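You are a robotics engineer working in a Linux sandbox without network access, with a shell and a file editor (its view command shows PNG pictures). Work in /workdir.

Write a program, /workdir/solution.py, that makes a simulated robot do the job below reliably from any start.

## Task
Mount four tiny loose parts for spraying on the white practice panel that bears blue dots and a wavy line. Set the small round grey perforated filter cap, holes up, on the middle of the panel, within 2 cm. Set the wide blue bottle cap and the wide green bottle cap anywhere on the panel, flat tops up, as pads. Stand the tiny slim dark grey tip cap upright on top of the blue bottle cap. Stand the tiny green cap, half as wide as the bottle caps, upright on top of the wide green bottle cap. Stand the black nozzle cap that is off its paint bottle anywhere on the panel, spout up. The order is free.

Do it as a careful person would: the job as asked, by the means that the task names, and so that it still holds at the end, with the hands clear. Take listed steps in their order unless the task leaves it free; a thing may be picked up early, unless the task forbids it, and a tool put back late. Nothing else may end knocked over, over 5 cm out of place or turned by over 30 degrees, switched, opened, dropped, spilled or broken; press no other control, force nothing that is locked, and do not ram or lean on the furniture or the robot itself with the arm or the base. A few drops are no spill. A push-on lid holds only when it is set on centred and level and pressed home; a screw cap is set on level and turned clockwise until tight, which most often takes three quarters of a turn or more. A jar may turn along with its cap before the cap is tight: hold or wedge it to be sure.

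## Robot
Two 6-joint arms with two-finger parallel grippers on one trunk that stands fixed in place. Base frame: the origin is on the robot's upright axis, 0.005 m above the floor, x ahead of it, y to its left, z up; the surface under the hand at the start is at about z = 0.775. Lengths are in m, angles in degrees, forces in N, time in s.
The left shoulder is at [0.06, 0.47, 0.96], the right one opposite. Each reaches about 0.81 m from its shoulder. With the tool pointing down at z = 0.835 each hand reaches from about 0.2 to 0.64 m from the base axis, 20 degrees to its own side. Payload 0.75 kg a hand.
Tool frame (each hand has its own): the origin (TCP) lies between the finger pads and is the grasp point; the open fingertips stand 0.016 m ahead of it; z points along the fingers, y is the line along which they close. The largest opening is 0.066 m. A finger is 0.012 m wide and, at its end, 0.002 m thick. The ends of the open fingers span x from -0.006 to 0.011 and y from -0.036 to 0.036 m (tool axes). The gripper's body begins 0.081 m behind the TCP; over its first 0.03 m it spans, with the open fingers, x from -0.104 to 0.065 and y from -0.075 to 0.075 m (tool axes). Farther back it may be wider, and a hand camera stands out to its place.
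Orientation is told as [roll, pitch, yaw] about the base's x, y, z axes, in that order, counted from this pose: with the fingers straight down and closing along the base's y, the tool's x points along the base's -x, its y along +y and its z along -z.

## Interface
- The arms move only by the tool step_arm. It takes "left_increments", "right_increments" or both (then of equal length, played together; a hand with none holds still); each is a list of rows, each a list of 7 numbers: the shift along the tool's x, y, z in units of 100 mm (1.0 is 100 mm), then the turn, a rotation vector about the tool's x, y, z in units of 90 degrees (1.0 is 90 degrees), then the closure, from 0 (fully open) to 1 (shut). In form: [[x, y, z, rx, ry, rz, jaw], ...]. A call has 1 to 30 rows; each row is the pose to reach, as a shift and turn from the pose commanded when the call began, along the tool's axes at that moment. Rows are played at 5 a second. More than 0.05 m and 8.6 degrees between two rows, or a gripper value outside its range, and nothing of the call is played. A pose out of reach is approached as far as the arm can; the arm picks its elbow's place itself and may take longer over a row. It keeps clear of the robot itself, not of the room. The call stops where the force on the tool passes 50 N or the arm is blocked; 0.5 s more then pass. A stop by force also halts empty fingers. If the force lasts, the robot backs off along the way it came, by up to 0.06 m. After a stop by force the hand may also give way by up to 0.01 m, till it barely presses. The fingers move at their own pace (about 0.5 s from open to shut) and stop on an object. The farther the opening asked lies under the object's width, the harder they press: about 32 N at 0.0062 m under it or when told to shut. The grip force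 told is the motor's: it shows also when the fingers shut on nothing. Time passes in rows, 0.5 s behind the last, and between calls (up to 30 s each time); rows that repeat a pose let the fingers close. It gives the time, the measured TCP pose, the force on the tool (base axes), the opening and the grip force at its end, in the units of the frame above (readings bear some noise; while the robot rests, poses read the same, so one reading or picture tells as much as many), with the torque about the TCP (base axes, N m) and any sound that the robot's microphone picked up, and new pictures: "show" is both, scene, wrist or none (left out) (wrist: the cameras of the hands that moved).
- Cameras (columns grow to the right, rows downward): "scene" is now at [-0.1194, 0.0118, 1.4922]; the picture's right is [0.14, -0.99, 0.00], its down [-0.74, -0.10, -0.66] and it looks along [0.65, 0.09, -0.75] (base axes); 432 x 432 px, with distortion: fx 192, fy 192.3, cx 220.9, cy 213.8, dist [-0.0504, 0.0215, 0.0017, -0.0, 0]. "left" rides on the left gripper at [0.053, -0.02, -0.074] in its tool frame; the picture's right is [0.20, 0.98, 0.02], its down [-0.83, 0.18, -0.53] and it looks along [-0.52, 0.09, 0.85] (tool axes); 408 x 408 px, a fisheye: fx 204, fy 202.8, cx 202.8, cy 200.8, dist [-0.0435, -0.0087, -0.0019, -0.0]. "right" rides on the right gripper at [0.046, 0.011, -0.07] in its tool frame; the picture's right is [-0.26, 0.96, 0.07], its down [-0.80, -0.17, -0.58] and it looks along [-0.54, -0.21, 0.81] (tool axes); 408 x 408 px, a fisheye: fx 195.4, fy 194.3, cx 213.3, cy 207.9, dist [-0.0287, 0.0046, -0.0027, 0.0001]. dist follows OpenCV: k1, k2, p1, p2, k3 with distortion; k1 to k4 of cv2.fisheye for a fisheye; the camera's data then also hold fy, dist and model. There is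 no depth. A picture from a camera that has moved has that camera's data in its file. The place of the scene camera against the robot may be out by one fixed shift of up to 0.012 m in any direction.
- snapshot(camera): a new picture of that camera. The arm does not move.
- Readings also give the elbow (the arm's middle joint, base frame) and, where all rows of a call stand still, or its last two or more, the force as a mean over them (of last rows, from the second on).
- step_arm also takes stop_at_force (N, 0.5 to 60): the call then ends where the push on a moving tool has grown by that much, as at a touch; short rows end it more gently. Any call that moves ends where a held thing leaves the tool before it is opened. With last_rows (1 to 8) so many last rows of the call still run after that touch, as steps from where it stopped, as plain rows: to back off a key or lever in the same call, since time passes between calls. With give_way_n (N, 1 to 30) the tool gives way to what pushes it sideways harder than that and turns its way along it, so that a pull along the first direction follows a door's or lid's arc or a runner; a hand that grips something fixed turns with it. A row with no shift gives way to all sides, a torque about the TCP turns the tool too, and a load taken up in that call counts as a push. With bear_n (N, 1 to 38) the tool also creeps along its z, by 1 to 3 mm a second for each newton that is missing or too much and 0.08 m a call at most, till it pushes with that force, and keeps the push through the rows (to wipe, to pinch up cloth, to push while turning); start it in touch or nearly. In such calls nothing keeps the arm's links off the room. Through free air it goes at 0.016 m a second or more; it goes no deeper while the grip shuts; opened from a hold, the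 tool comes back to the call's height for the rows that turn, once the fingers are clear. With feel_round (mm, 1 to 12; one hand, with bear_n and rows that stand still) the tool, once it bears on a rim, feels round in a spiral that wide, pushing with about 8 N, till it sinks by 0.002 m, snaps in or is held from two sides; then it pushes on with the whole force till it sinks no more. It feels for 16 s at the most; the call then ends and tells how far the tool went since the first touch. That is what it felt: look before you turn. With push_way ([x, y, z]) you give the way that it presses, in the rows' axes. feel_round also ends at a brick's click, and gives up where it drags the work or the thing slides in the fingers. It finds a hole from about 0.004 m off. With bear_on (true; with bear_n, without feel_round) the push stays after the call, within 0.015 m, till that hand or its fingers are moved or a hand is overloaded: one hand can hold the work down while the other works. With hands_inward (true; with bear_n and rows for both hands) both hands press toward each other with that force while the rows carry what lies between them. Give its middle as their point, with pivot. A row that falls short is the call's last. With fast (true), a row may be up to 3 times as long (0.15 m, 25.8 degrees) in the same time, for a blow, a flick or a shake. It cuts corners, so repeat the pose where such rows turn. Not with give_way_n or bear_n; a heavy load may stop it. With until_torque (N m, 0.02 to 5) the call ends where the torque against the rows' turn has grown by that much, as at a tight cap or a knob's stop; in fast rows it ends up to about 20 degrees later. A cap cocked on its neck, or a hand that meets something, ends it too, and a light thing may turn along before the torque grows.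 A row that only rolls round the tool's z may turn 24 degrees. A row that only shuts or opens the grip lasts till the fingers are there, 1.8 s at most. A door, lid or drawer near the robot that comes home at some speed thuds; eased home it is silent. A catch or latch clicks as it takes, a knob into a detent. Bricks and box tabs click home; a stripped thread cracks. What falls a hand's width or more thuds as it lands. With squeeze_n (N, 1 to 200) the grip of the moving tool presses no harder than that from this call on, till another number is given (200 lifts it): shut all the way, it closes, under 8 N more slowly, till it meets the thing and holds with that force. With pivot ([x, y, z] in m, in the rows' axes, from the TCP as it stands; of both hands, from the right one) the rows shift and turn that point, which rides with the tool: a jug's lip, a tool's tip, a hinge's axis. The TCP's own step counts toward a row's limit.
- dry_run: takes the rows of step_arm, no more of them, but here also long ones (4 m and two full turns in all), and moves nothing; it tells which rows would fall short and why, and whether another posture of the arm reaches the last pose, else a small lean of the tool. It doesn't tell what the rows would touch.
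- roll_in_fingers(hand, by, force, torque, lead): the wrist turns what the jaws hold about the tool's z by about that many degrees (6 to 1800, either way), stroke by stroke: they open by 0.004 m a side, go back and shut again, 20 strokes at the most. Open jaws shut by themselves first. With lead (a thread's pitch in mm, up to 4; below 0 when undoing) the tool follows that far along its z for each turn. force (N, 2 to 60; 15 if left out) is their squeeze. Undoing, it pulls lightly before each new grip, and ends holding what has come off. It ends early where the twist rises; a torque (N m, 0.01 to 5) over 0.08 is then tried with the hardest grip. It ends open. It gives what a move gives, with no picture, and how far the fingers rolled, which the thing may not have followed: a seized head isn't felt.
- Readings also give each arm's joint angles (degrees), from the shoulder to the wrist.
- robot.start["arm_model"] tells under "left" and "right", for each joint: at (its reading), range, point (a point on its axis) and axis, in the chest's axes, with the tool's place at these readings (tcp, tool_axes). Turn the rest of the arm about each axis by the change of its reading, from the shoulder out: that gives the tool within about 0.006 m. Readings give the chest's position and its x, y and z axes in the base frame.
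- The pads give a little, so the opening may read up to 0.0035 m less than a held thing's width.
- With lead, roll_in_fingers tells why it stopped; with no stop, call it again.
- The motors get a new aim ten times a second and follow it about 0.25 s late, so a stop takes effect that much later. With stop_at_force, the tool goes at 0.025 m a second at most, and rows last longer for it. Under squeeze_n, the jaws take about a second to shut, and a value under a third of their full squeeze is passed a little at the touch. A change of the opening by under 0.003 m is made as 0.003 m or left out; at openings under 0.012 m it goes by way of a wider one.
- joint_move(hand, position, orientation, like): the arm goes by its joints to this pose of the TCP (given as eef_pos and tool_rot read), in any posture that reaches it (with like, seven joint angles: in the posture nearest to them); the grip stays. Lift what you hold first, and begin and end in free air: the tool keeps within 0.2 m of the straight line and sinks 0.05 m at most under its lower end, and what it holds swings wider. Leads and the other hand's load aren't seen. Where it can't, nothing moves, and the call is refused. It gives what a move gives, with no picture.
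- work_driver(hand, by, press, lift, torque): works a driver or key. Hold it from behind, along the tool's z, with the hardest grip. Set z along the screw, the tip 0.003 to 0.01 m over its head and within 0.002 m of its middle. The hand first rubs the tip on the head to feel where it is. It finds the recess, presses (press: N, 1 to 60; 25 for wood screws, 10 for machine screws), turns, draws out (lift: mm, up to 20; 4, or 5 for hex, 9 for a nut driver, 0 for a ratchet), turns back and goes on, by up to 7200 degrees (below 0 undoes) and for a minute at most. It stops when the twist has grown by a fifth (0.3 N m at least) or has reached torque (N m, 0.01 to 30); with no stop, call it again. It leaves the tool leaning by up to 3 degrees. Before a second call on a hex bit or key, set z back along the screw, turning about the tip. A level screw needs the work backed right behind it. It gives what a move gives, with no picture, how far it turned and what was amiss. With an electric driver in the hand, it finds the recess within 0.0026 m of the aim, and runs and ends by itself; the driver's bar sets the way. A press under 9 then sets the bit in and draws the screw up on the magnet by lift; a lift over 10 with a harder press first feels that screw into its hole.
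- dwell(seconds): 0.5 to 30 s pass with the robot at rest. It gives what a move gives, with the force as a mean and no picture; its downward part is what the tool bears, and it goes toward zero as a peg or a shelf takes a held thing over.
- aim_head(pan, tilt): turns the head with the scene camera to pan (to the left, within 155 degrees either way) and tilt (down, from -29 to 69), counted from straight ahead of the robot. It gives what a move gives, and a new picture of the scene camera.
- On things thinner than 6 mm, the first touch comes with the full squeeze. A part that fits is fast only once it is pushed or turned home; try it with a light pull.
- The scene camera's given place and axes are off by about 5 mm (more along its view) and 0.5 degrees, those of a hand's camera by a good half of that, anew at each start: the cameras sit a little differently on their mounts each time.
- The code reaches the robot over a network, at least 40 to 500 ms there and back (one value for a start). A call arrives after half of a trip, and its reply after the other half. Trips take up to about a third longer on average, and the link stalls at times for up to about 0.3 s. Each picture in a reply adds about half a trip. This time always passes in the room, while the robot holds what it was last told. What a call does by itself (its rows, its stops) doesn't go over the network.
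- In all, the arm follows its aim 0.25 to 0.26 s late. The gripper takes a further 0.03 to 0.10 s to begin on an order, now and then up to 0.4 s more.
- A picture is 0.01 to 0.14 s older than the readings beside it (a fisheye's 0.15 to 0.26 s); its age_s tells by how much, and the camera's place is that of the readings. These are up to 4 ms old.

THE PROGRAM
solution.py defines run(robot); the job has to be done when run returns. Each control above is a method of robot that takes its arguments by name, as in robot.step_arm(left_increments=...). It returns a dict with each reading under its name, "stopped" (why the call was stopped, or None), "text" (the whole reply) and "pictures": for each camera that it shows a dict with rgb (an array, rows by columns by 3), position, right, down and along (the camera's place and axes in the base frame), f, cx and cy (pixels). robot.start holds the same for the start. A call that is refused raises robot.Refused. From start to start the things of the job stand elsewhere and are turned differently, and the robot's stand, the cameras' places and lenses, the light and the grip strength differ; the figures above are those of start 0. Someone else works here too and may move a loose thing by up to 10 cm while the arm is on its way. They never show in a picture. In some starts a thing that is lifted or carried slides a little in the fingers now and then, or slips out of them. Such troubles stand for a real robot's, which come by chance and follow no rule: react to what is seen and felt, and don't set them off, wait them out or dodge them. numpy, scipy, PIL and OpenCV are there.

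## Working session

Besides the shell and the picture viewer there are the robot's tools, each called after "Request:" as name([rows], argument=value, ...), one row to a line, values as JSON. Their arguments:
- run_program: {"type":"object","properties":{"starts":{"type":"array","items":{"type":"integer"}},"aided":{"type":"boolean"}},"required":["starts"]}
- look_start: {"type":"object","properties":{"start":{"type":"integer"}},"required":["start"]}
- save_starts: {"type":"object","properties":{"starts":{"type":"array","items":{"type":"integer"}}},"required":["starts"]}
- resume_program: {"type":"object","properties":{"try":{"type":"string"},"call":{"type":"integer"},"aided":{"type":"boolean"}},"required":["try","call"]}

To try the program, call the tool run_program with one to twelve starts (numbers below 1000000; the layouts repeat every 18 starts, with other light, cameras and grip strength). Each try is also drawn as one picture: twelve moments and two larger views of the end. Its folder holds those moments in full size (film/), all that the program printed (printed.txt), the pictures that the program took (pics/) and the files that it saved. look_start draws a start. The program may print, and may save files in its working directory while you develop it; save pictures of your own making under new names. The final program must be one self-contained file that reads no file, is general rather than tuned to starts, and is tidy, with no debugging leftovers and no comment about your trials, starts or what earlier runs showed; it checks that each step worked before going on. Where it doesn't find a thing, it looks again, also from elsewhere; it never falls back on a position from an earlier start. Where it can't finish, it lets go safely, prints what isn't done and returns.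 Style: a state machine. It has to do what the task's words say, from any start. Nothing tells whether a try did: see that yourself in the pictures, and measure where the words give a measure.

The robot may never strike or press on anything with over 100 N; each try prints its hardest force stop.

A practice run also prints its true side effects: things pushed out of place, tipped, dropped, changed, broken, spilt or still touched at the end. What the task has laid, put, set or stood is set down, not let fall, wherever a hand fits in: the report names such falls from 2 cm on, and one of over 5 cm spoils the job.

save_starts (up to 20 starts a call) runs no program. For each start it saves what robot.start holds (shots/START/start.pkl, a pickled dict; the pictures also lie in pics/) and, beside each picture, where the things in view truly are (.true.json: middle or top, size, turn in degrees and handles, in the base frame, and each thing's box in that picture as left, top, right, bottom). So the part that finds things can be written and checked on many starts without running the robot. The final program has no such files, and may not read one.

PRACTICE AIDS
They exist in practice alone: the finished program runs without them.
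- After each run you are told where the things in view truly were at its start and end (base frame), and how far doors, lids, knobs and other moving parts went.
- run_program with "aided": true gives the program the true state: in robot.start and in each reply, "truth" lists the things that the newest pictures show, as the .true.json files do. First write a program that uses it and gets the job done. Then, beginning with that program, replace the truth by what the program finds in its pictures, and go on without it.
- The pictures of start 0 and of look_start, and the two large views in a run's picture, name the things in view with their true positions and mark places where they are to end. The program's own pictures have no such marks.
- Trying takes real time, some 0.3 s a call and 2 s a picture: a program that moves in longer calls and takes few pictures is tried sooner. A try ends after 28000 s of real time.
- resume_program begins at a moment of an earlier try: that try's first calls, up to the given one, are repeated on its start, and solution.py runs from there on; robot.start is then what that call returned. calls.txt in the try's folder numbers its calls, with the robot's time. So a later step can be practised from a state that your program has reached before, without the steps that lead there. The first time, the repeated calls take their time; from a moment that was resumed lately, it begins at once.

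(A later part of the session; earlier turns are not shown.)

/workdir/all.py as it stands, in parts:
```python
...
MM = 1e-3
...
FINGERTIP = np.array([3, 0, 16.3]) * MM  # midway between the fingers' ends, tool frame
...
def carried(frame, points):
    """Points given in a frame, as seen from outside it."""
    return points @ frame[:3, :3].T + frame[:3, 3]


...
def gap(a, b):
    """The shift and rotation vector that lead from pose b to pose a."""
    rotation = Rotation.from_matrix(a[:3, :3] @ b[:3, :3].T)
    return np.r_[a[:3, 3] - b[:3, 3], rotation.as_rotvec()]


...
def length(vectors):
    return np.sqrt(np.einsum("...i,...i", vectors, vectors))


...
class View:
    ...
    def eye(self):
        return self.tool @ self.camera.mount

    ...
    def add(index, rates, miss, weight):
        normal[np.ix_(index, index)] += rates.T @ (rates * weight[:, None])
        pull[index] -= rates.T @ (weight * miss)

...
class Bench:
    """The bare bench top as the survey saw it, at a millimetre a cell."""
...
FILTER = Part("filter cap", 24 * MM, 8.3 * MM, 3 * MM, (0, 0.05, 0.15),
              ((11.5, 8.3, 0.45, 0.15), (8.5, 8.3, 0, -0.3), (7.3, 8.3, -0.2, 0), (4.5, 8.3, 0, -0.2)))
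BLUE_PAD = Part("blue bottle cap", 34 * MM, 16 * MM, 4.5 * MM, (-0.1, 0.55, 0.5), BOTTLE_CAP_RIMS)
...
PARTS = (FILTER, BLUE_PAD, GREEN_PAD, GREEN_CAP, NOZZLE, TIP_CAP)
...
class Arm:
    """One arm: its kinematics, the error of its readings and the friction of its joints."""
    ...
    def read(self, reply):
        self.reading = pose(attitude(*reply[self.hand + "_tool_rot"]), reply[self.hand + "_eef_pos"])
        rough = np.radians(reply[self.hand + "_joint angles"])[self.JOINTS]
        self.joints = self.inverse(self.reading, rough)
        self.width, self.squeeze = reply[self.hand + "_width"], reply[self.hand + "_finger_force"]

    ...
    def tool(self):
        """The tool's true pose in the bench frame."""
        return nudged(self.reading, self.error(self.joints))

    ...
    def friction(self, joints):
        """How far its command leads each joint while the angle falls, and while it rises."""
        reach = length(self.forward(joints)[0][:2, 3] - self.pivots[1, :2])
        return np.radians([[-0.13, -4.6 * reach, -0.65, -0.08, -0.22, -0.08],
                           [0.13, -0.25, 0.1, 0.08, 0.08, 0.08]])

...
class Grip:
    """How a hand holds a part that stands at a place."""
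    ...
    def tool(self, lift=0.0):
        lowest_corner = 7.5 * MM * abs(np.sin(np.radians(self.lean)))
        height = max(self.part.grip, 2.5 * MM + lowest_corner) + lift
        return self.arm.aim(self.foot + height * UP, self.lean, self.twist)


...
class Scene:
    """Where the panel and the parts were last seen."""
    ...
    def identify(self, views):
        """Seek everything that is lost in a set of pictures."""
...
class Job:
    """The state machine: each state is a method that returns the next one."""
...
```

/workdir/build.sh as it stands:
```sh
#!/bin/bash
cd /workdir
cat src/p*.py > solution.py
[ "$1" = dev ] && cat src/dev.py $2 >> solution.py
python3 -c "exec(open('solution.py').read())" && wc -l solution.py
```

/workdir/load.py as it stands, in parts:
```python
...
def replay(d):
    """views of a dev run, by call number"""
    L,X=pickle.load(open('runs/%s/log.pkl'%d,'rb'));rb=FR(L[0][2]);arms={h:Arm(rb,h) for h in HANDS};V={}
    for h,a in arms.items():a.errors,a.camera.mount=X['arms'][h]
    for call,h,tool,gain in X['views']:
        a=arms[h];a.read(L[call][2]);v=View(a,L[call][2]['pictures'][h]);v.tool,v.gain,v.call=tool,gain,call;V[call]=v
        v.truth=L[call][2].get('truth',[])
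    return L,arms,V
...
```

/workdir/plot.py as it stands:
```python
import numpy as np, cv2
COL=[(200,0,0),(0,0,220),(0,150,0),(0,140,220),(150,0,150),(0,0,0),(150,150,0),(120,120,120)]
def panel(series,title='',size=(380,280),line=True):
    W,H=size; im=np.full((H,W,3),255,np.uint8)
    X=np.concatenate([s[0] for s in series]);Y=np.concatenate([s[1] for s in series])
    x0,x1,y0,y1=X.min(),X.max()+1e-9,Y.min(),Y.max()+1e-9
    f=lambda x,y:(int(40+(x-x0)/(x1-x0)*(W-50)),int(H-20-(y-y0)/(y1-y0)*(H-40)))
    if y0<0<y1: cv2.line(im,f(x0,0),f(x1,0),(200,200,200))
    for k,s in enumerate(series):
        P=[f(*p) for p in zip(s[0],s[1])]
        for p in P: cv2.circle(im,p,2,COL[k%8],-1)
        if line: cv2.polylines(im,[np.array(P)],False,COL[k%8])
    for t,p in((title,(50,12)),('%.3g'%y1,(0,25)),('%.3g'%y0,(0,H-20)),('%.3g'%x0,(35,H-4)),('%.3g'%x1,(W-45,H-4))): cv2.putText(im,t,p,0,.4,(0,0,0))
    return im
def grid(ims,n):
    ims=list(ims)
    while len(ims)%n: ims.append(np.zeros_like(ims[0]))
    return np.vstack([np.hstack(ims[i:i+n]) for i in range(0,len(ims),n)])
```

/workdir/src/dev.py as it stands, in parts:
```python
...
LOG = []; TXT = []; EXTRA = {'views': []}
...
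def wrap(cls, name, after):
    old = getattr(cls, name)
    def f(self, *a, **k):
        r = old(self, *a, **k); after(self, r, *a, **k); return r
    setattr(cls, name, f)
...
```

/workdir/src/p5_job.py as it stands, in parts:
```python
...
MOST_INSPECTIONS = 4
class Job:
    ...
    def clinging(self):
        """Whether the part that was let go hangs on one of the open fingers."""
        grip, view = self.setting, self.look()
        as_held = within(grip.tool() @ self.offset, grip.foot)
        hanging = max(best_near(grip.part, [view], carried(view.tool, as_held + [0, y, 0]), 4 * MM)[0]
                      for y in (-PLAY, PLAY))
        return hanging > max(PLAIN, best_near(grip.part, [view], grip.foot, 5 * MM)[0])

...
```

Request:
run_program(starts=[69,70,71,72,73,74,75,76,77,78,79,80], aided=true)

```text
start 69: the program ran to its end; ended at 371 s after 204 calls; force stops 0; side effects: none; picture: runs/019_start69/film.png
truly, at the start (base frame, m): filter cap middle [0.411, -0.218, 0.791], turned -172.0 degrees; practice panel middle [0.43, -0.067, 0.788], turned 160.0 degrees; bottle cap middle [0.504, -0.166, 0.794], turned -74.0 degrees; bottle cap middle [0.475, 0.224, 0.794], turned -55.0 degrees; small tip cap middle [0.343, -0.287, 0.796], turned 32.0 degrees; spare green cap middle [0.271, 0.098, 0.793], turned 30.0 degrees; nozzle cap middle [0.407, 0.214, 0.803], turned -62.0 degrees; airbrush needle stop middle [0.629, -0.317, 0.792], turned to 0.0 degrees (shut 0.0, open 360.0); air hose middle [0.655, 0.068, 0.795]
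truly, at the end (base frame, m): filter cap middle [0.432, -0.068, 0.794], turned -160.0 degrees; practice panel middle [0.43, -0.068, 0.788], turned 160.0 degrees; bottle cap middle [0.376, -0.075, 0.797], turned -57.0 degrees; bottle cap middle [0.392, -0.027, 0.797], turned -95.0 degrees; spare green cap middle [0.393, -0.027, 0.812], turned 34.0 degrees; nozzle cap middle [0.469, -0.106, 0.806], turned -111.0 degrees; kitchen roll middle [0.415, 0.565, 0.898], turned -8.0 degrees; measuring jug middle [0.565, 0.571, 0.844], turned -10.0 degrees; mixing cup middle [0.61, 0.414, 0.807], turned -101.0 degrees; airbrush needle stop middle [0.629, -0.317, 0.792], turned to 0.0 degrees (shut 0.0, open 360.0); airbrush middle [0.629, -0.382, 0.795], turned -79.0 degrees; water bottle middle [0.512, 0.703, 0.885], turned 47.0 degrees
truly, parts that move: airbrush needle stop turns from 0 (shut) to 360 (open) degrees: 0 at the start, 0 to 0 on the way, 0 at the end; paint mixer shaft turns from 0 (shut) to 360 (open) degrees: 0 at the start, 0 to 0 on the way, 0 at the end; airbrush air button slides from 0 (shut) to 2 (open) mm: -0 at the start, -0 to -0 on the way, -0 at the end
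sur * * * * * * * cho ins fin | real 701 cpu 91 MB 348

start 70: the program ran to its end; ended at 322 s after 179 calls; force stops 0; side effects: none; picture: runs/019_start70/film.png
truly, at the start (base frame, m): filter cap middle [0.478, -0.171, 0.789], turned -44.0 degrees; practice panel middle [0.35, -0.141, 0.787], turned 102.0 degrees; bottle cap middle [0.495, -0.247, 0.793], turned -75.0 degrees; bottle cap middle [0.485, 0.161, 0.793], turned -72.0 degrees; small tip cap middle [0.285, -0.36, 0.795], turned 36.0 degrees; spare green cap middle [0.268, 0.093, 0.792], turned 57.0 degrees; nozzle cap middle [0.399, 0.146, 0.802], turned -73.0 degrees; airbrush needle stop middle [0.604, -0.4, 0.791], turned to 0.0 degrees (shut 0.0, open 360.0); airbrush middle [0.599, -0.465, 0.794], turned -82.0 degrees; nozzle cap middle [0.738, -0.441, 0.925], turned -89.0 degrees
truly, at the end (base frame, m): filter cap middle [0.351, -0.142, 0.792], turned -31.0 degrees; practice panel middle [0.35, -0.141, 0.787], turned 102.0 degrees; bottle cap middle [0.339, -0.198, 0.796], turned -57.0 degrees; bottle cap middle [0.316, -0.099, 0.796], turned -101.0 degrees; small tip cap middle [0.34, -0.197, 0.814], turned 55.0 degrees; spare green cap middle [0.318, -0.099, 0.811], turned 44.0 degrees; nozzle cap middle [0.365, -0.087, 0.805], turned -106.0 degrees; kitchen roll middle [0.451, 0.532, 0.904], turned -8.0 degrees; measuring jug middle [0.611, 0.415, 0.843], turned -100.0 degrees; airbrush needle stop middle [0.604, -0.4, 0.791], turned to 0.0 degrees (shut 0.0, open 360.0); airbrush middle [0.599, -0.465, 0.794], turned -82.0 degrees; mixing cup middle [0.626, 0.304, 0.805], turned -119.0 degrees
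truly, parts that move: airbrush needle stop turns from 0 (shut) to 360 (open) degrees: 0 at the start, 0 to 0 on the way, 0 at the end; paint mixer shaft turns from 0 (shut) to 360 (open) degrees: 0 at the start, 0 to 0 on the way, 0 at the end; airbrush air button slides from 0 (shut) to 2 (open) mm: -0 at the start, -0 to -0 on the way, -0 at the end
sur * * * * * * cho ins fin | real 643 cpu 86 MB 345

start 71: the program ran to its end; ended at 357 s after 180 calls; force stops 0; side effects: none; picture: runs/019_start71/film.png
truly, at the start (base frame, m): filter cap middle [0.474, -0.276, 0.793], turned 133.0 degrees; practice panel middle [0.354, 0.037, 0.79], turned -140.0 degrees; bottle cap middle [0.503, -0.201, 0.797], turned -101.0 degrees; bottle cap middle [0.527, 0.192, 0.797], turned -95.0 degrees; small tip cap middle [0.396, -0.118, 0.799], turned -100.0 degrees; spare green cap middle [0.336, 0.171, 0.795], turned -33.0 degrees; nozzle cap middle [0.461, 0.211, 0.805], turned -121.0 degrees; airbrush needle stop middle [0.596, -0.364, 0.794], turned to 0.0 degrees (shut 0.0, open 360.0)
truly, at the end (base frame, m): filter cap middle [0.355, 0.038, 0.796], turned 169.0 degrees; practice panel middle [0.354, 0.037, 0.79], turned -140.0 degrees; bottle cap middle [0.335, -0.011, 0.8], turned -73.0 degrees; bottle cap middle [0.377, 0.088, 0.8], turned -129.0 degrees; small tip cap middle [0.336, -0.011, 0.818], turned -87.0 degrees; spare green cap middle [0.377, 0.088, 0.814], turned -35.0 degrees; nozzle cap middle [0.3, 0.025, 0.808], turned -150.0 degrees; kitchen roll middle [0.609, 0.522, 0.912], turned 125.0 degrees; airbrush needle stop middle [0.596, -0.364, 0.794], turned to 0.0 degrees (shut 0.0, open 360.0); airbrush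 middle [0.585, -0.428, 0.797], turned -88.0 degrees; detail brush middle [0.661, -0.446, 0.791], turned 165.0 degrees; cleaning pot lid middle [0.656, -0.537, 0.845], turned -131.0 degrees; nozzle cap middle [0.726, -0.417, 0.929], turned -94.0 degrees
truly, parts that move: airbrush needle stop turns from 0 (shut) to 360 (open) degrees: 0 at the start, 0 to 0 on the way, 0 at the end; paint mixer shaft turns from 0 (shut) to 360 (open) degrees: 0 at the start, 0 to 0 on the way, 0 at the end; airbrush air button slides from 0 (shut) to 2 (open) mm: -0 at the start, -0 to -0 on the way, -0 at the end
sur * * * * * * cho ins fin | real 700 cpu 91 MB 351

start 72: the program ran to its end; ended at 349 s after 183 calls; force stops 0; side effects: none; picture: runs/019_start72/film.png
truly, at the start (base frame, m): filter cap middle [0.402, -0.083, 0.779], turned -165.0 degrees; practice panel middle [0.39, 0.03, 0.777], turned 138.0 degrees; bottle cap middle [0.509, -0.178, 0.783], turned -94.0 degrees; bottle cap middle [0.53, 0.223, 0.783], turned -105.0 degrees; small tip cap middle [0.464, -0.204, 0.785], turned -40.0 degrees; spare green cap middle [0.403, 0.286, 0.782], turned 101.0 degrees; nozzle cap middle [0.465, 0.215, 0.792], turned -88.0 degrees; mixing cup middle [0.656, 0.346, 0.795], turned -53.0 degrees; measuring jug middle [0.673, 0.448, 0.833], turned -127.0 degrees; kitchen roll middle [0.656, 0.608, 0.9], turned 137.0 degrees; air hose middle [0.682, 0.04, 0.784]; mixing cup middle [0.809, 0.363, 0.795], turned -86.0 degrees; used paper wad middle [0.818, 0.258, 0.789]; airbrush needle stop middle [0.606, -0.35, 0.781], turned to 0.0 degrees (shut 0.0, open 360.0)
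truly, at the end (base frame, m): filter cap middle [0.392, 0.032, 0.782], turned -157.0 degrees; practice panel middle [0.39, 0.03, 0.777], turned 138.0 degrees; bottle cap middle [0.412, -0.022, 0.786], turned -75.0 degrees; bottle cap middle [0.37, 0.081, 0.786], turned -129.0 degrees; small tip cap middle [0.414, -0.019, 0.804], turned -22.0 degrees; spare green cap middle [0.37, 0.083, 0.801], turned 78.0 degrees; nozzle cap middle [0.335, 0.046, 0.795], turned -157.0 degrees; airbrush needle stop middle [0.606, -0.35, 0.781], turned to 0.0 degrees (shut 0.0, open 360.0); airbrush middle [0.597, -0.415, 0.784], turned -87.0 degrees; mixing cup middle [0.656, 0.346, 0.795], turned -53.0 degrees; measuring jug middle [0.673, 0.448, 0.833], turned -127.0 degrees; kitchen roll middle [0.656, 0.608, 0.9], turned 137.0 degrees
truly, parts that move: airbrush needle stop turns from 0 (shut) to 360 (open) degrees: 0 at the start, 0 to 0 on the way, 0 at the end; paint mixer shaft turns from 0 (shut) to 360 (open) degrees: 0 at the start, 0 to 0 on the way, 0 at the end; airbrush air button slides from 0 (shut) to 2 (open) mm: -0 at the start, -0 to -0 on the way, -0 at the end; airbrush paint lever turns from 0 (shut) to 22 (open) degrees: -0 at the start, -0 to -0 on the way, -0 at the end
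sur * * * * * * cho ins fin | real 668 cpu 92 MB 349

start 73: the program ran to its end; ended at 329 s after 181 calls; force stops 0; side effects: none; picture: runs/019_start73/film.png
truly, at the start (base frame, m): filter cap middle [0.353, -0.212, 0.791], turned 47.0 degrees; practice panel middle [0.274, -0.052, 0.789], turned 74.0 degrees; bottle cap middle [0.473, -0.211, 0.795], turned -66.0 degrees; bottle cap middle [0.463, 0.182, 0.795], turned -94.0 degrees; small tip cap middle [0.379, -0.326, 0.797], turned -22.0 degrees; spare green cap middle [0.281, 0.124, 0.794], turned 111.0 degrees; nozzle cap middle [0.394, 0.17, 0.804], turned -104.0 degrees; used cotton swab middle [0.606, 0.11, 0.789], turned -85.0 degrees; air hose middle [0.611, 0.016, 0.796]; mixing cup middle [0.58, 0.319, 0.807], turned -74.0 degrees; airbrush needle stop middle [0.577, -0.381, 0.793], turned to 0.0 degrees (shut 0.0, open 360.0); airbrush middle [0.572, -0.446, 0.796], turned -83.0 degrees; nozzle cap middle [0.711, -0.423, 0.927], turned -89.0 degrees
truly, at the end (base frame, m): filter cap middle [0.274, -0.052, 0.794], turned 68.0 degrees; practice panel middle [0.274, -0.052, 0.789], turned 74.0 degrees; bottle cap middle [0.236, -0.092, 0.798], turned -33.0 degrees; bottle cap middle [0.264, 0.002, 0.798], turned -124.0 degrees; small tip cap middle [0.236, -0.091, 0.816], turned 19.0 degrees; spare green cap middle [0.265, 0.001, 0.813], turned 102.0 degrees; nozzle cap middle [0.313, -0.012, 0.807], turned -110.0 degrees; mixing cup middle [0.58, 0.319, 0.807], turned -74.0 degrees; airbrush needle stop middle [0.577, -0.381, 0.793], turned to 0.0 degrees (shut 0.0, open 360.0); airbrush middle [0.572, -0.446, 0.796], turned -83.0 degrees; measuring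 jug middle [0.652, 0.53, 0.845], turned -25.0 degrees; detail brush middle [0.649, -0.457, 0.79], turned 170.0 degrees; nozzle cap middle [0.711, -0.423, 0.927], turned -89.0 degrees; cleaning pot lid middle [0.661, -0.539, 0.844], turned -76.0 degrees
truly, parts that move: airbrush needle stop turns from 0 (shut) to 360 (open) degrees: 0 at the start, 0 to 0 on the way, 0 at the end; paint mixer shaft turns from 0 (shut) to 360 (open) degrees: 0 at the start, 0 to 0 on the way, 0 at the end; airbrush air button slides from 0 (shut) to 2 (open) mm: -0 at the start, -0 to -0 on the way, -0 at the end
sur * * * * * * cho ins fin | real 569 cpu 84 MB 345

start 74: the program ran to its end; ended at 388 s after 209 calls; force stops 0; side effects: none; picture: runs/019_start74/film.png
truly, at the start (base frame, m): filter cap middle [0.406, -0.165, 0.777], turned 11.0 degrees; practice panel middle [0.321, 0.037, 0.774], turned -175.0 degrees; bottle cap middle [0.468, -0.157, 0.78], turned -93.0 degrees; bottle cap middle [0.454, 0.239, 0.78], turned -134.0 degrees; small tip cap middle [0.228, -0.063, 0.782], turned 138.0 degrees; spare green cap middle [0.308, 0.254, 0.779], turned 10.0 degrees; nozzle cap middle [0.39, 0.228, 0.789], turned -78.0 degrees; mixing cup middle [0.587, 0.376, 0.793], turned -51.0 degrees; kitchen roll middle [0.351, 0.63, 0.893], turned 51.0 degrees; air hose middle [0.64, 0.074, 0.781]; airbrush needle stop middle [0.571, -0.318, 0.778], turned to 0.0 degrees (shut 0.0, open 360.0)
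truly, at the end (base frame, m): filter cap middle [0.321, 0.036, 0.78], turned 27.0 degrees; practice panel middle [0.321, 0.037, 0.774], turned -175.0 degrees; bottle cap middle [0.274, 0.008, 0.783], turned -65.0 degrees; bottle cap middle [0.27, 0.056, 0.783], turned -165.0 degrees; small tip cap middle [0.276, 0.01, 0.801], turned 118.0 degrees; spare green cap middle [0.27, 0.056, 0.798], turned -12.0 degrees; nozzle cap middle [0.368, 0.066, 0.792], turned -94.0 degrees; kitchen roll middle [0.351, 0.63, 0.893], turned 51.0 degrees; airbrush middle [0.565, -0.383, 0.781], turned -83.0 degrees; mixing cup middle [0.587, 0.376, 0.793], turned -51.0 degrees; airbrush needle stop middle [0.571, -0.318, 0.778], turned to 0.0 degrees (shut 0.0, open 360.0); detail brush middle [0.642, -0.394, 0.775], turned 170.0 degrees; cleaning pot lid middle [0.651, -0.483, 0.829], turned -127.0 degrees; nozzle cap middle [0.704, -0.36, 0.912], turned -89.0 degrees; water bottle middle [0.548, 0.699, 0.871], turned -175.0 degrees; used cotton swab middle [0.601, 0.173, 0.774], turned -85.0 degrees
truly, parts that move: airbrush needle stop turns from 0 (shut) to 360 (open) degrees: 0 at the start, 0 to 0 on the way, 0 at the end; paint mixer shaft turns from 0 (shut) to 360 (open) degrees: 0 at the start, 0 to 0 on the way, 0 at the end; airbrush air button slides from 0 (shut) to 2 (open) mm: -0 at the start, -0 to -0 on the way, -0 at the end
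sur cho app wit cho sea * * * * * * cho ins fin | real 774 cpu 110 MB 352

start 75: the program ran to its end; ended at 384 s after 211 calls; force stops 0; side effects: none; picture: runs/019_start75/film.png
truly, at the start (base frame, m): filter cap middle [0.357, -0.065, 0.777], turned -106.0 degrees; practice panel middle [0.325, 0.066, 0.774], turned 73.0 degrees; bottle cap middle [0.525, -0.136, 0.781], turned -68.0 degrees; bottle cap middle [0.479, 0.251, 0.781], turned -115.0 degrees; small tip cap middle [0.452, -0.129, 0.783], turned 162.0 degrees; spare green cap middle [0.407, 0.172, 0.779], turned -22.0 degrees; nozzle cap middle [0.403, 0.23, 0.789], turned -42.0 degrees; kitchen roll middle [0.455, 0.547, 0.88], turned 59.0 degrees; mixing cup middle [0.635, 0.4, 0.793], turned -100.0 degrees; measuring jug middle [0.605, 0.526, 0.831], turned -42.0 degrees; mixing cup middle [0.736, 0.467, 0.793], turned -91.0 degrees; used paper wad middle [0.766, 0.339, 0.786]; air hose middle [0.662, 0.101, 0.781]; water bottle middle [0.58, 0.715, 0.872], turned -95.0 degrees
truly, at the end (base frame, m): filter cap middle [0.326, 0.068, 0.78], turned -95.0 degrees; practice panel middle [0.325, 0.068, 0.774], turned 73.0 degrees; bottle cap middle [0.287, 0.025, 0.784], turned -36.0 degrees; bottle cap middle [0.315, 0.12, 0.784], turned -141.0 degrees; small tip cap middle [0.287, 0.027, 0.802], turned -171.0 degrees; spare green cap middle [0.314, 0.12, 0.798], turned -35.0 degrees; nozzle cap middle [0.363, 0.106, 0.792], turned -58.0 degrees; kitchen roll middle [0.455, 0.547, 0.88], turned 59.0 degrees; measuring jug middle [0.605, 0.526, 0.831], turned -42.0 degrees; airbrush needle stop middle [0.648, -0.294, 0.778], turned to 0.0 degrees (shut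 0.0, open 360.0); airbrush middle [0.649, -0.359, 0.781], turned -78.0 degrees
truly, parts that move: airbrush needle stop turns from 0 (shut) to 360 (open) degrees: 0 at the start, 0 to 0 on the way, 0 at the end; airbrush air button slides from 0 (shut) to 2 (open) mm: -0 at the start, -0 to -0 on the way, -0 at the end; paint mixer shaft turns from 0 (shut) to 360 (open) degrees: 0 at the start, 0 to 0 on the way, 0 at the end
sur * * * * * cho app wit cho sea * cho ins fin | real 750 cpu 111 MB 349

start 76: the program ran to its end; ended at 337 s after 183 calls; force stops 0; side effects: none; picture: runs/019_start76/film.png
truly, at the start (base frame, m): filter cap middle [0.369, -0.183, 0.782], turned 108.0 degrees; practice panel middle [0.328, 0.014, 0.779], turned -92.0 degrees; bottle cap middle [0.51, -0.169, 0.786], turned -50.0 degrees; bottle cap middle [0.485, 0.207, 0.786], turned -142.0 degrees; spare green cap middle [0.403, 0.108, 0.784], turned 116.0 degrees; nozzle cap middle [0.415, 0.215, 0.794], turned -93.0 degrees
truly, at the end (base frame, m): filter cap middle [0.328, 0.013, 0.785], turned 125.0 degrees; practice panel middle [0.328, 0.014, 0.779], turned -92.0 degrees; bottle cap middle [0.301, -0.036, 0.789], turned -23.0 degrees; bottle cap middle [0.304, 0.064, 0.789], turned -169.0 degrees; small tip cap middle [0.301, -0.038, 0.807], turned -12.0 degrees; spare green cap middle [0.306, 0.063, 0.803], turned 104.0 degrees; nozzle cap middle [0.354, 0.064, 0.797], turned -96.0 degrees; kitchen roll middle [0.49, 0.58, 0.9], turned -23.0 degrees; mixing cup middle [0.578, 0.403, 0.798], turned -78.0 degrees; measuring jug middle [0.642, 0.495, 0.836], turned -76.0 degrees; airbrush needle stop middle [0.639, -0.327,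 0.783], turned to 0.0 degrees (shut 0.0, open 360.0); airbrush middle [0.64, -0.392, 0.787], turned -78.0 degrees
truly, parts that move: airbrush needle stop turns from 0 (shut) to 360 (open) degrees: 0 at the start, 0 to 0 on the way, 0 at the end; airbrush air button slides from 0 (shut) to 2 (open) mm: -0 at the start, -0 to -0 on the way, -0 at the end
sur * * * * * * cho ins fin | real 654 cpu 94 MB 351

start 77: the program ran to its end; ended at 395 s after 185 calls; force stops 0; side effects: none; picture: runs/019_start77/film.png
truly, at the start (base frame, m): filter cap middle [0.517, -0.256, 0.784], turned -38.0 degrees; practice panel middle [0.381, 0.027, 0.782], turned -128.0 degrees; bottle cap middle [0.508, -0.167, 0.788], turned -50.0 degrees; bottle cap middle [0.489, 0.211, 0.788], turned -118.0 degrees; small tip cap middle [0.442, -0.22, 0.79], turned 46.0 degrees; spare green cap middle [0.325, 0.249, 0.787], turned -101.0 degrees; nozzle cap middle [0.418, 0.225, 0.797], turned -49.0 degrees; used cotton swab middle [0.64, 0.16, 0.782], turned -84.0 degrees; airbrush needle stop middle [0.625, -0.332, 0.786], turned to 0.0 degrees (shut 0.0, open 360.0); mixing cup middle [0.6, 0.379, 0.8], turned -43.0 degrees; air hose middle [0.659, 0.067, 0.789]; airbrush middle [0.621, -0.398, 0.789], turned -81.0 degrees; nozzle cap middle [0.76, -0.37, 0.92], turned -87.0 degrees
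truly, at the end (base frame, m): filter cap middle [0.382, 0.026, 0.787], turned -6.0 degrees; practice panel middle [0.381, 0.027, 0.782], turned -128.0 degrees; bottle cap middle [0.37, -0.029, 0.791], turned -29.0 degrees; bottle cap middle [0.392, 0.08, 0.791], turned -136.0 degrees; small tip cap middle [0.375, -0.027, 0.809], turned 68.0 degrees; spare green cap middle [0.392, 0.081, 0.806], turned -111.0 degrees; nozzle cap middle [0.33, 0.003, 0.8], turned -74.0 degrees; kitchen roll middle [0.327, 0.686, 0.887], turned 30.0 degrees; airbrush needle stop middle [0.625, -0.332, 0.786], turned to 0.0 degrees (shut 0.0, open 360.0); airbrush middle [0.621, -0.398, 0.789], turned -81.0 degrees; measuring jug middle [0.656, 0.487, 0.838], turned -117.0 degrees; water bottle middle [0.512, 0.719, 0.879], turned -103.0 degrees
truly, parts that move: airbrush needle stop turns from 0 (shut) to 360 (open) degrees: 0 at the start, 0 to 0 on the way, 0 at the end; paint mixer shaft turns from 0 (shut) to 360 (open) degrees: 0 at the start, 0 to 0 on the way, 0 at the end; airbrush air button slides from 0 (shut) to 2 (open) mm: -0 at the start, -0 to -0 on the way, -0 at the end
sur * * * * * * cho ins fin | real 745 cpu 92 MB 349

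start 78: the program ran to its end; ended at 413 s after 203 calls; force stops 0; side effects: none; picture: runs/019_start78/film.png
truly, at the start (base frame, m): filter cap middle [0.501, -0.261, 0.776], turned 55.0 degrees; practice panel middle [0.444, 0.044, 0.773], turned -35.0 degrees; bottle cap middle [0.539, -0.171, 0.779], turned -113.0 degrees; bottle cap middle [0.544, 0.216, 0.779], turned -107.0 degrees; small tip cap middle [0.444, -0.143, 0.781], turned -136.0 degrees; spare green cap middle [0.477, 0.31, 0.778], turned 131.0 degrees; nozzle cap middle [0.472, 0.216, 0.788], turned -143.0 degrees; used cotton swab middle [0.687, 0.158, 0.773], turned -86.0 degrees; air hose middle [0.697, 0.054, 0.78]; kitchen roll middle [0.527, 0.566, 0.884], turned -174.0 degrees
truly, at the end (base frame, m): filter cap middle [0.446, 0.044, 0.779], turned 82.0 degrees; practice panel middle [0.444, 0.043, 0.773], turned -35.0 degrees; bottle cap middle [0.389, 0.051, 0.782], turned -87.0 degrees; bottle cap middle [0.416, 0.093, 0.782], turned -171.0 degrees; small tip cap middle [0.389, 0.052, 0.8], turned -112.0 degrees; spare green cap middle [0.419, 0.089, 0.797], turned 106.0 degrees; nozzle cap middle [0.499, 0.036, 0.791], turned -157.0 degrees; kitchen roll middle [0.527, 0.566, 0.884], turned -174.0 degrees; airbrush needle stop middle [0.654, -0.333, 0.777], turned to 0.0 degrees (shut 0.0, open 360.0); airbrush middle [0.648, -0.398, 0.78], turned -83.0 degrees
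truly, parts that move: airbrush needle stop turns from 0 (shut) to 360 (open) degrees: 0 at the start, 0 to 0 on the way, 0 at the end; airbrush air button slides from 0 (shut) to 2 (open) mm: -0 at the start, -0 to -0 on the way, -0 at the end; paint mixer shaft turns from 0 (shut) to 360 (open) degrees: 0 at the start, 0 to 0 on the way, 0 at the end
sur * * * * * cho app wit cho sea * cho ins fin | real 736 cpu 101 MB 345

start 79: the program ran to its end; ended at 329 s after 182 calls; force stops 0; side effects: none; picture: runs/019_start79/film.png
truly, at the start (base frame, m): filter cap middle [0.491, -0.319, 0.782], turned -3.0 degrees; practice panel middle [0.416, -0.016, 0.779], turned -27.0 degrees; bottle cap middle [0.55, -0.181, 0.785], turned -109.0 degrees; bottle cap middle [0.562, 0.195, 0.785], turned -110.0 degrees; spare green cap middle [0.42, 0.137, 0.784], turned 116.0 degrees; nozzle cap middle [0.498, 0.203, 0.794], turned -133.0 degrees; kitchen roll middle [0.544, 0.444, 0.884], turned -96.0 degrees; used cotton swab middle [0.7, 0.13, 0.779], turned -88.0 degrees
truly, at the end (base frame, m): filter cap middle [0.417, -0.017, 0.785], turned 29.0 degrees; practice panel middle [0.416, -0.016, 0.779], turned -27.0 degrees; bottle cap middle [0.362, -0.016, 0.788], turned -83.0 degrees; bottle cap middle [0.384, 0.029, 0.788], turned -165.0 degrees; small tip cap middle [0.363, -0.016, 0.806], turned 55.0 degrees; spare green cap middle [0.384, 0.029, 0.803], turned 105.0 degrees; nozzle cap middle [0.473, -0.019, 0.797], turned -151.0 degrees; kitchen roll middle [0.544, 0.444, 0.884], turned -96.0 degrees; airbrush needle stop middle [0.649, -0.36, 0.783], turned to 0.0 degrees (shut 0.0, open 360.0); airbrush middle [0.641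, -0.425, 0.786], turned -85.0 degrees
truly, parts that move: airbrush needle stop turns from 0 (shut) to 360 (open) degrees: 0 at the start, 0 to 0 on the way, 0 at the end; airbrush air button slides from 0 (shut) to 2 (open) mm: -0 at the start, -0 to -0 on the way, -0 at the end; paint mixer shaft turns from 0 (shut) to 360 (open) degrees: 0 at the start, 0 to 0 on the way, 0 at the end
sur * * * * * * cho ins fin | real 676 cpu 94 MB 349

start 80: the program ran to its end; ended at 323 s after 180 calls; force stops 0; side effects: none; picture: runs/019_start80/film.png
truly, at the start (base frame, m): filter cap middle [0.497, -0.104, 0.781], turned -71.0 degrees; practice panel middle [0.401, 0.076, 0.778], turned -43.0 degrees; bottle cap middle [0.506, -0.181, 0.785], turned -108.0 degrees; bottle cap middle [0.524, 0.21, 0.785], turned -139.0 degrees; small tip cap middle [0.395, -0.079, 0.787], turned 55.0 degrees; spare green cap middle [0.378, 0.282, 0.783], turned 84.0 degrees; nozzle cap middle [0.464, 0.209, 0.793], turned -68.0 degrees; mixing cup middle [0.686, 0.388, 0.797], turned -95.0 degrees; air hose middle [0.655, 0.037, 0.785]; mixing cup middle [0.802, 0.373, 0.797], turned -79.0 degrees; measuring jug middle [0.771, 0.497, 0.835], turned -55.0 degrees; used paper wad middle [0.814, 0.255, 0.79]
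truly, at the end (base frame, m): filter cap middle [0.401, 0.076, 0.784], turned -54.0 degrees; practice panel middle [0.401, 0.076, 0.778], turned -43.0 degrees; bottle cap middle [0.421, 0.023, 0.788], turned -87.0 degrees; bottle cap middle [0.38, 0.128, 0.788], turned -156.0 degrees; small tip cap middle [0.422, 0.024, 0.806], turned 60.0 degrees; spare green cap middle [0.381, 0.128, 0.802], turned 67.0 degrees; nozzle cap middle [0.348, 0.093, 0.796], turned -131.0 degrees; airbrush needle stop middle [0.606, -0.354, 0.782], turned to 0.0 degrees (shut 0.0, open 360.0); airbrush middle [0.597, -0.419, 0.785], turned -86.0 degrees
truly, parts that move: airbrush needle stop turns from 0 (shut) to 360 (open) degrees: 0 at the start, 0 to 0 on the way, 0 at the end; paint mixer shaft turns from 0 (shut) to 360 (open) degrees: 0 at the start, 0 to 0 on the way, 0 at the end; airbrush air button slides from 0 (shut) to 2 (open) mm: -0 at the start, -0 to -0 on the way, -0 at the end
sur * * * * * * cho ins fin | real 671 cpu 97 MB 348
```

```bash
cd /workdir; grep "| tip" runs/019_start69/dev.txt | tail -1 | cut -c60-250; sed -n '/^INSPECT/,$p' runs/019_start69/dev.txt | grep "tip cap"; python3 c9.py 019
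python3 - <<'E'
from load import *
L,arms,V=replay('015_start15');S=[v for c,v in V.items() if c<60][:28];B=Bench(S);sc=Scene(B);sc.identify(S)
a=arms['right'];a.read(L[87][2]);le=gap(V[87].tool,a.tool())
pickle.dump(dict(start=L[0][2],bench=B.__dict__,panel=sc.panel,places={p.name:f for p,f in sc.places.items()},arms={h:(a.errors,a.camera.mount) for h,a in arms.items()},le=le),open('v/st15.pkl','wb'))
E
cat > t_cling.py <<'E'

_run = run
def run(robot):
    S = pickle.load(open('/workdir/v/st15.pkl', 'rb')); now = robot.start
    class R:
        start = S['start']; Refused = robot.Refused; step_arm = robot.step_arm
    def survey(j):
        B = Bench.__new__(Bench); B.__dict__ = S['bench']; sc = j.scene = Scene(B)
        sc.panel, sc.panel_lost, sc.lost = S['panel'], False, set(); sc.places = {p: S['places'][p.name] for p in PARTS}
        sc.places[FILTER] = np.array([.437, -.066, .003])
        for a in j.arms: a.errors, a.camera.mount = S['arms'][a.hand]; a.read(now); a.lead = np.mean(a.friction(a.joints), 0)
        a = j.arm = j.arms[1]; a.local_error = S['le']; a.opening = .052
        j.taking = Grip(a, BLUE_PAD, sc.places[BLUE_PAD], 0, 0); j.setting = Grip(a, BLUE_PAD, np.array([.3807, -.073, .003]), 0, 0)
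        j.held, j.offset = BLUE_PAD, np.eye(4)
        for p in PARTS[2:5]: j.tries['move', p] = 99
        return j.release
    Job.survey = survey
    _run(R)
E
./build.sh dev t_cling.py
```

```text
 tips [382.2 -74.5  62.2] | bo [376. -75.] foot 789.0 tilt 0 | tip [377. -73.] foot 805.0 tilt 0
   find tip cap 4 [384.  -72.4  19. ] 0.71 / 0.14
start69  t=243 nozzle cap left 0 0 0 slide 2.7 tilt 0 errz 1.7 settles 2 drag [0. 0.] 23.4 5.5
start71  t=191 green bottle cap left 0 0 -15 slide 2.9 tilt 0 errz 2.3 settles 2 drag [0. 0.] 33.2 4.3
start74  t=193 blue bottle cap right 0 0 0 slide 2.9 tilt 0 errz 2.9 settles 2 drag [0. 0.] 32.8 8.1
start74  t=227 green bottle cap left 0 0 0 slide 3.3 tilt 0 errz 3.8 settles 2 drag [0. 0.] 32.8 6.1
start75  t=138 blue bottle cap right 10 0 0 slide 5.0 tilt 1 errz 4.5 settles 2 drag [0. 2.] 32.8 7.3
start76  t=85 filter cap right 5 0 0 slide 2.7 tilt 2 errz 2.5 settles 2 drag [0. 0.] 23.1 6.9
start77  t=169 blue bottle cap right 0 0 0 slide 2.2 tilt 0 errz 1.8 settles 2 drag [0. 0.] 33.1 8.9
1209 solution.py
```

Request:
resume_program(try="015_start15", call=91, aided=true)

```text
start 15: the program ran to its end; ended at 237 s after 44 calls; force stops 0; side effects: none; picture: runs/020_start15/film.png
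truly, at the start (base frame, m): filter cap middle [0.411, -0.218, 0.791], turned -172.0 degrees; practice panel middle [0.43, -0.067, 0.788], turned 160.0 degrees; bottle cap middle [0.504, -0.166, 0.794], turned -74.0 degrees; bottle cap middle [0.475, 0.224, 0.794], turned -55.0 degrees; small tip cap middle [0.343, -0.287, 0.796], turned 32.0 degrees; spare green cap middle [0.271, 0.098, 0.793], turned 30.0 degrees; nozzle cap middle [0.407, 0.214, 0.803], turned -62.0 degrees; used cotton swab middle [0.622, 0.176, 0.788], turned -81.0 degrees; air hose middle [0.655, 0.068, 0.795]; airbrush needle stop middle [0.629, -0.317, 0.792], turned to 0.0 degrees (shut 0.0, open 360.0); mixing cup middle [0.61, 0.414, 0.807], turned -101.0 degrees
truly, at the end (base frame, m): filter cap middle [0.431, -0.067, 0.794], turned -160.0 degrees; practice panel middle [0.431, -0.067, 0.788], turned 160.0 degrees; bottle cap middle [0.37, -0.066, 0.797], turned -51.0 degrees; bottle cap middle [0.475, 0.224, 0.794], turned -55.0 degrees; spare green cap middle [0.271, 0.098, 0.793], turned 30.0 degrees; nozzle cap middle [0.407, 0.214, 0.803], turned -62.0 degrees; kitchen roll middle [0.415, 0.565, 0.898], turned -8.0 degrees; measuring jug middle [0.565, 0.57, 0.844], turned -10.0 degrees; mixing cup middle [0.61, 0.414, 0.807], turned -101.0 degrees; airbrush needle stop middle [0.629, -0.317, 0.792], turned to 0.0 degrees (shut 0.0, open 360.0); airbrush middle [0.629, -0.382, 0.795], turned -79.0 degrees
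truly, parts that move: airbrush needle stop turns from 0 (shut) to 360 (open) degrees: 0 at the start, 0 to 0 on the way, 0 at the end
CLING blue bottle cap
CLING blue bottle cap
Not done: the green bottle cap is not mounted.
Not done: the tiny green cap is not mounted.
Not done: the nozzle cap is not mounted.
sur rel * cho ins fin | real 74 cpu 11 MB 209
```

```bash
cd /workdir && sed -n '1,/^CHOOSE/p' runs/020_start15/dev.txt | sed 's/ le .* tips/ tips/' | cut -c1-150; grep "| tip" runs/020_start15/dev.txt | tail -1 | cut -c60-250
```

```text
SURVEY t=0
RELEASE t=0
   fingers 2 52.0 -> 51.7 0.1
   mv 3 r [381.9 -72.9  22.4] err [-1.1 -0.5 -3.3] [-0.2  0.2 -0. ] F [-1.3, -1.4, -9.2]
   look 4 315 tips [381.1 -73.5  19.3] | bo [368. -68.] foot 802.0 tilt 2
   find blue bottle cap 1 [375.1 -66.1  14.8] 0.63 / 0.24
   find blue bottle cap 1 [375.1 -66.3  14.8] 1.03 / 0.32
   find blue bottle cap 1 [382.2 -61.5   3. ] 0.45 / 0.41
   CLING
   mv 5 r [381.9 -72.9   3.4] err [0.7 0.5 2.3] [-0.1 -0.1  0. ] F [1.9, 4.0, 5.5]
   mv 7 r [381.9 -72.9  22.4] err [-0.4 -0.5 -3.2] [-0.2  0.2  0. ] F [-1.9, -1.4, -8.3]
   look 8 327 tips [381.6 -73.   19.9] | bo [369. -67.] foot 789.0 tilt 0
   find blue bottle cap 1 [368.6 -71.1  15.4] 0.45 / 0.38
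   find blue bottle cap 1 [371.6 -74.8  15.3] 0.62 / 0.56
   find blue bottle cap 1 [375.2 -66.    3. ] 0.81 / 0.42
   CLING
   mv 9 r [381.9 -72.9   3.4] err [0.3 0.7 3.2] [ 0.2 -0.3 -0.1] F [1.6, 4.8, 5.3]
   mv 12 r [381.9 -72.9  22.4] err [-0.8 -0.5 -3.3] [-0.1  0.1  0.1] F [-1.3, -0.5, -8.9]
   look 13 312 tips [381.3 -73.3  20.3] | bo [370. -66.] foot 789.0 tilt 0
   find blue bottle cap 1 [368.8 -70.9  15.8] 0.45 / 0.36
   find blue bottle cap 1 [372.3 -74.6  15.8] 0.60 / 0.60
   find blue bottle cap 1 [376.7 -65.    3. ] 0.80 / 0.42
   mv 14 r [381.3 -73.3  65. ] err [-0.5 -0.5 -2.1] [-0.2  0.   0.1] F [-0.6, -1.3, -9.5]
   look 15 637 tips [381.6 -73.3  63.8] | bo [370. -66.] foot 789.0 tilt 0
   find blue bottle cap 1 [377.2 -65.    3. ] 0.82 / 0.35
CHOOSE t=185
tips [376.3 -66.5  62.2] | bo [370. -66.] foot 789.0 tilt 0 | tip [372. -65.] foot 805.0 tilt 0
```

```bash
cd /workdir && sed -i 's/best_near(grip.part, \[view\], grip.foot, 5 \* MM)/best_near(grip.part, [view], grip.foot, PLAY + 4 * MM)/' src/p5_job.py && cat > t_drop.py <<'E'

MOST_SEARCHES = 1; MOST_INSPECTIONS = 1
JOBS = []; DONE = set(); _follow = Arm.follow
wrap(Job, '__init__', lambda j, r, rb: JOBS.append(j))
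def follow(a, path, **k):
    p = JOBS[0].held
    if p and p not in DONE and len(path) > 9:
        DONE.add(p); cut = np.random.randint(2, len(path) - 3)
        _follow(a, path[:cut]); a.opening = p.diameter + 5 * MM; _follow(a, path[cut:cut + 3]); a.dropped = True
        return {'stopped': 'x', 'y': 0}
    return _follow(a, path, **k)
Arm.follow = follow
_rec = Job.recover
def recover(j):
    p = j.held; r = _rec(j); tips = carried(j.arm.tool(), FINGERTIP)
    n = {'tiny green cap': 'spare green cap', 'tip cap': 'small tip cap'}.get(p.name, 'bottle cap' if 'bottle' in p.name else p.name)
    T = sorted([t for t in LOG[-1][2]['truth'] if t['name'] == n], key=lambda t: length(t['centre'][:2] - tips[:2]))[:1]
    print('DROP', p.name, len(LOG) - 1, [(t.get('tilt'), int(1000 * length(t['centre'][:2] - tips[:2]))) for t in T], 'lost' if p in j.scene.lost else 'found', TXT[-1][-11:]); return r
Job.recover = recover
E
./build.sh dev t_drop.py
```

```text
1210 solution.py
```

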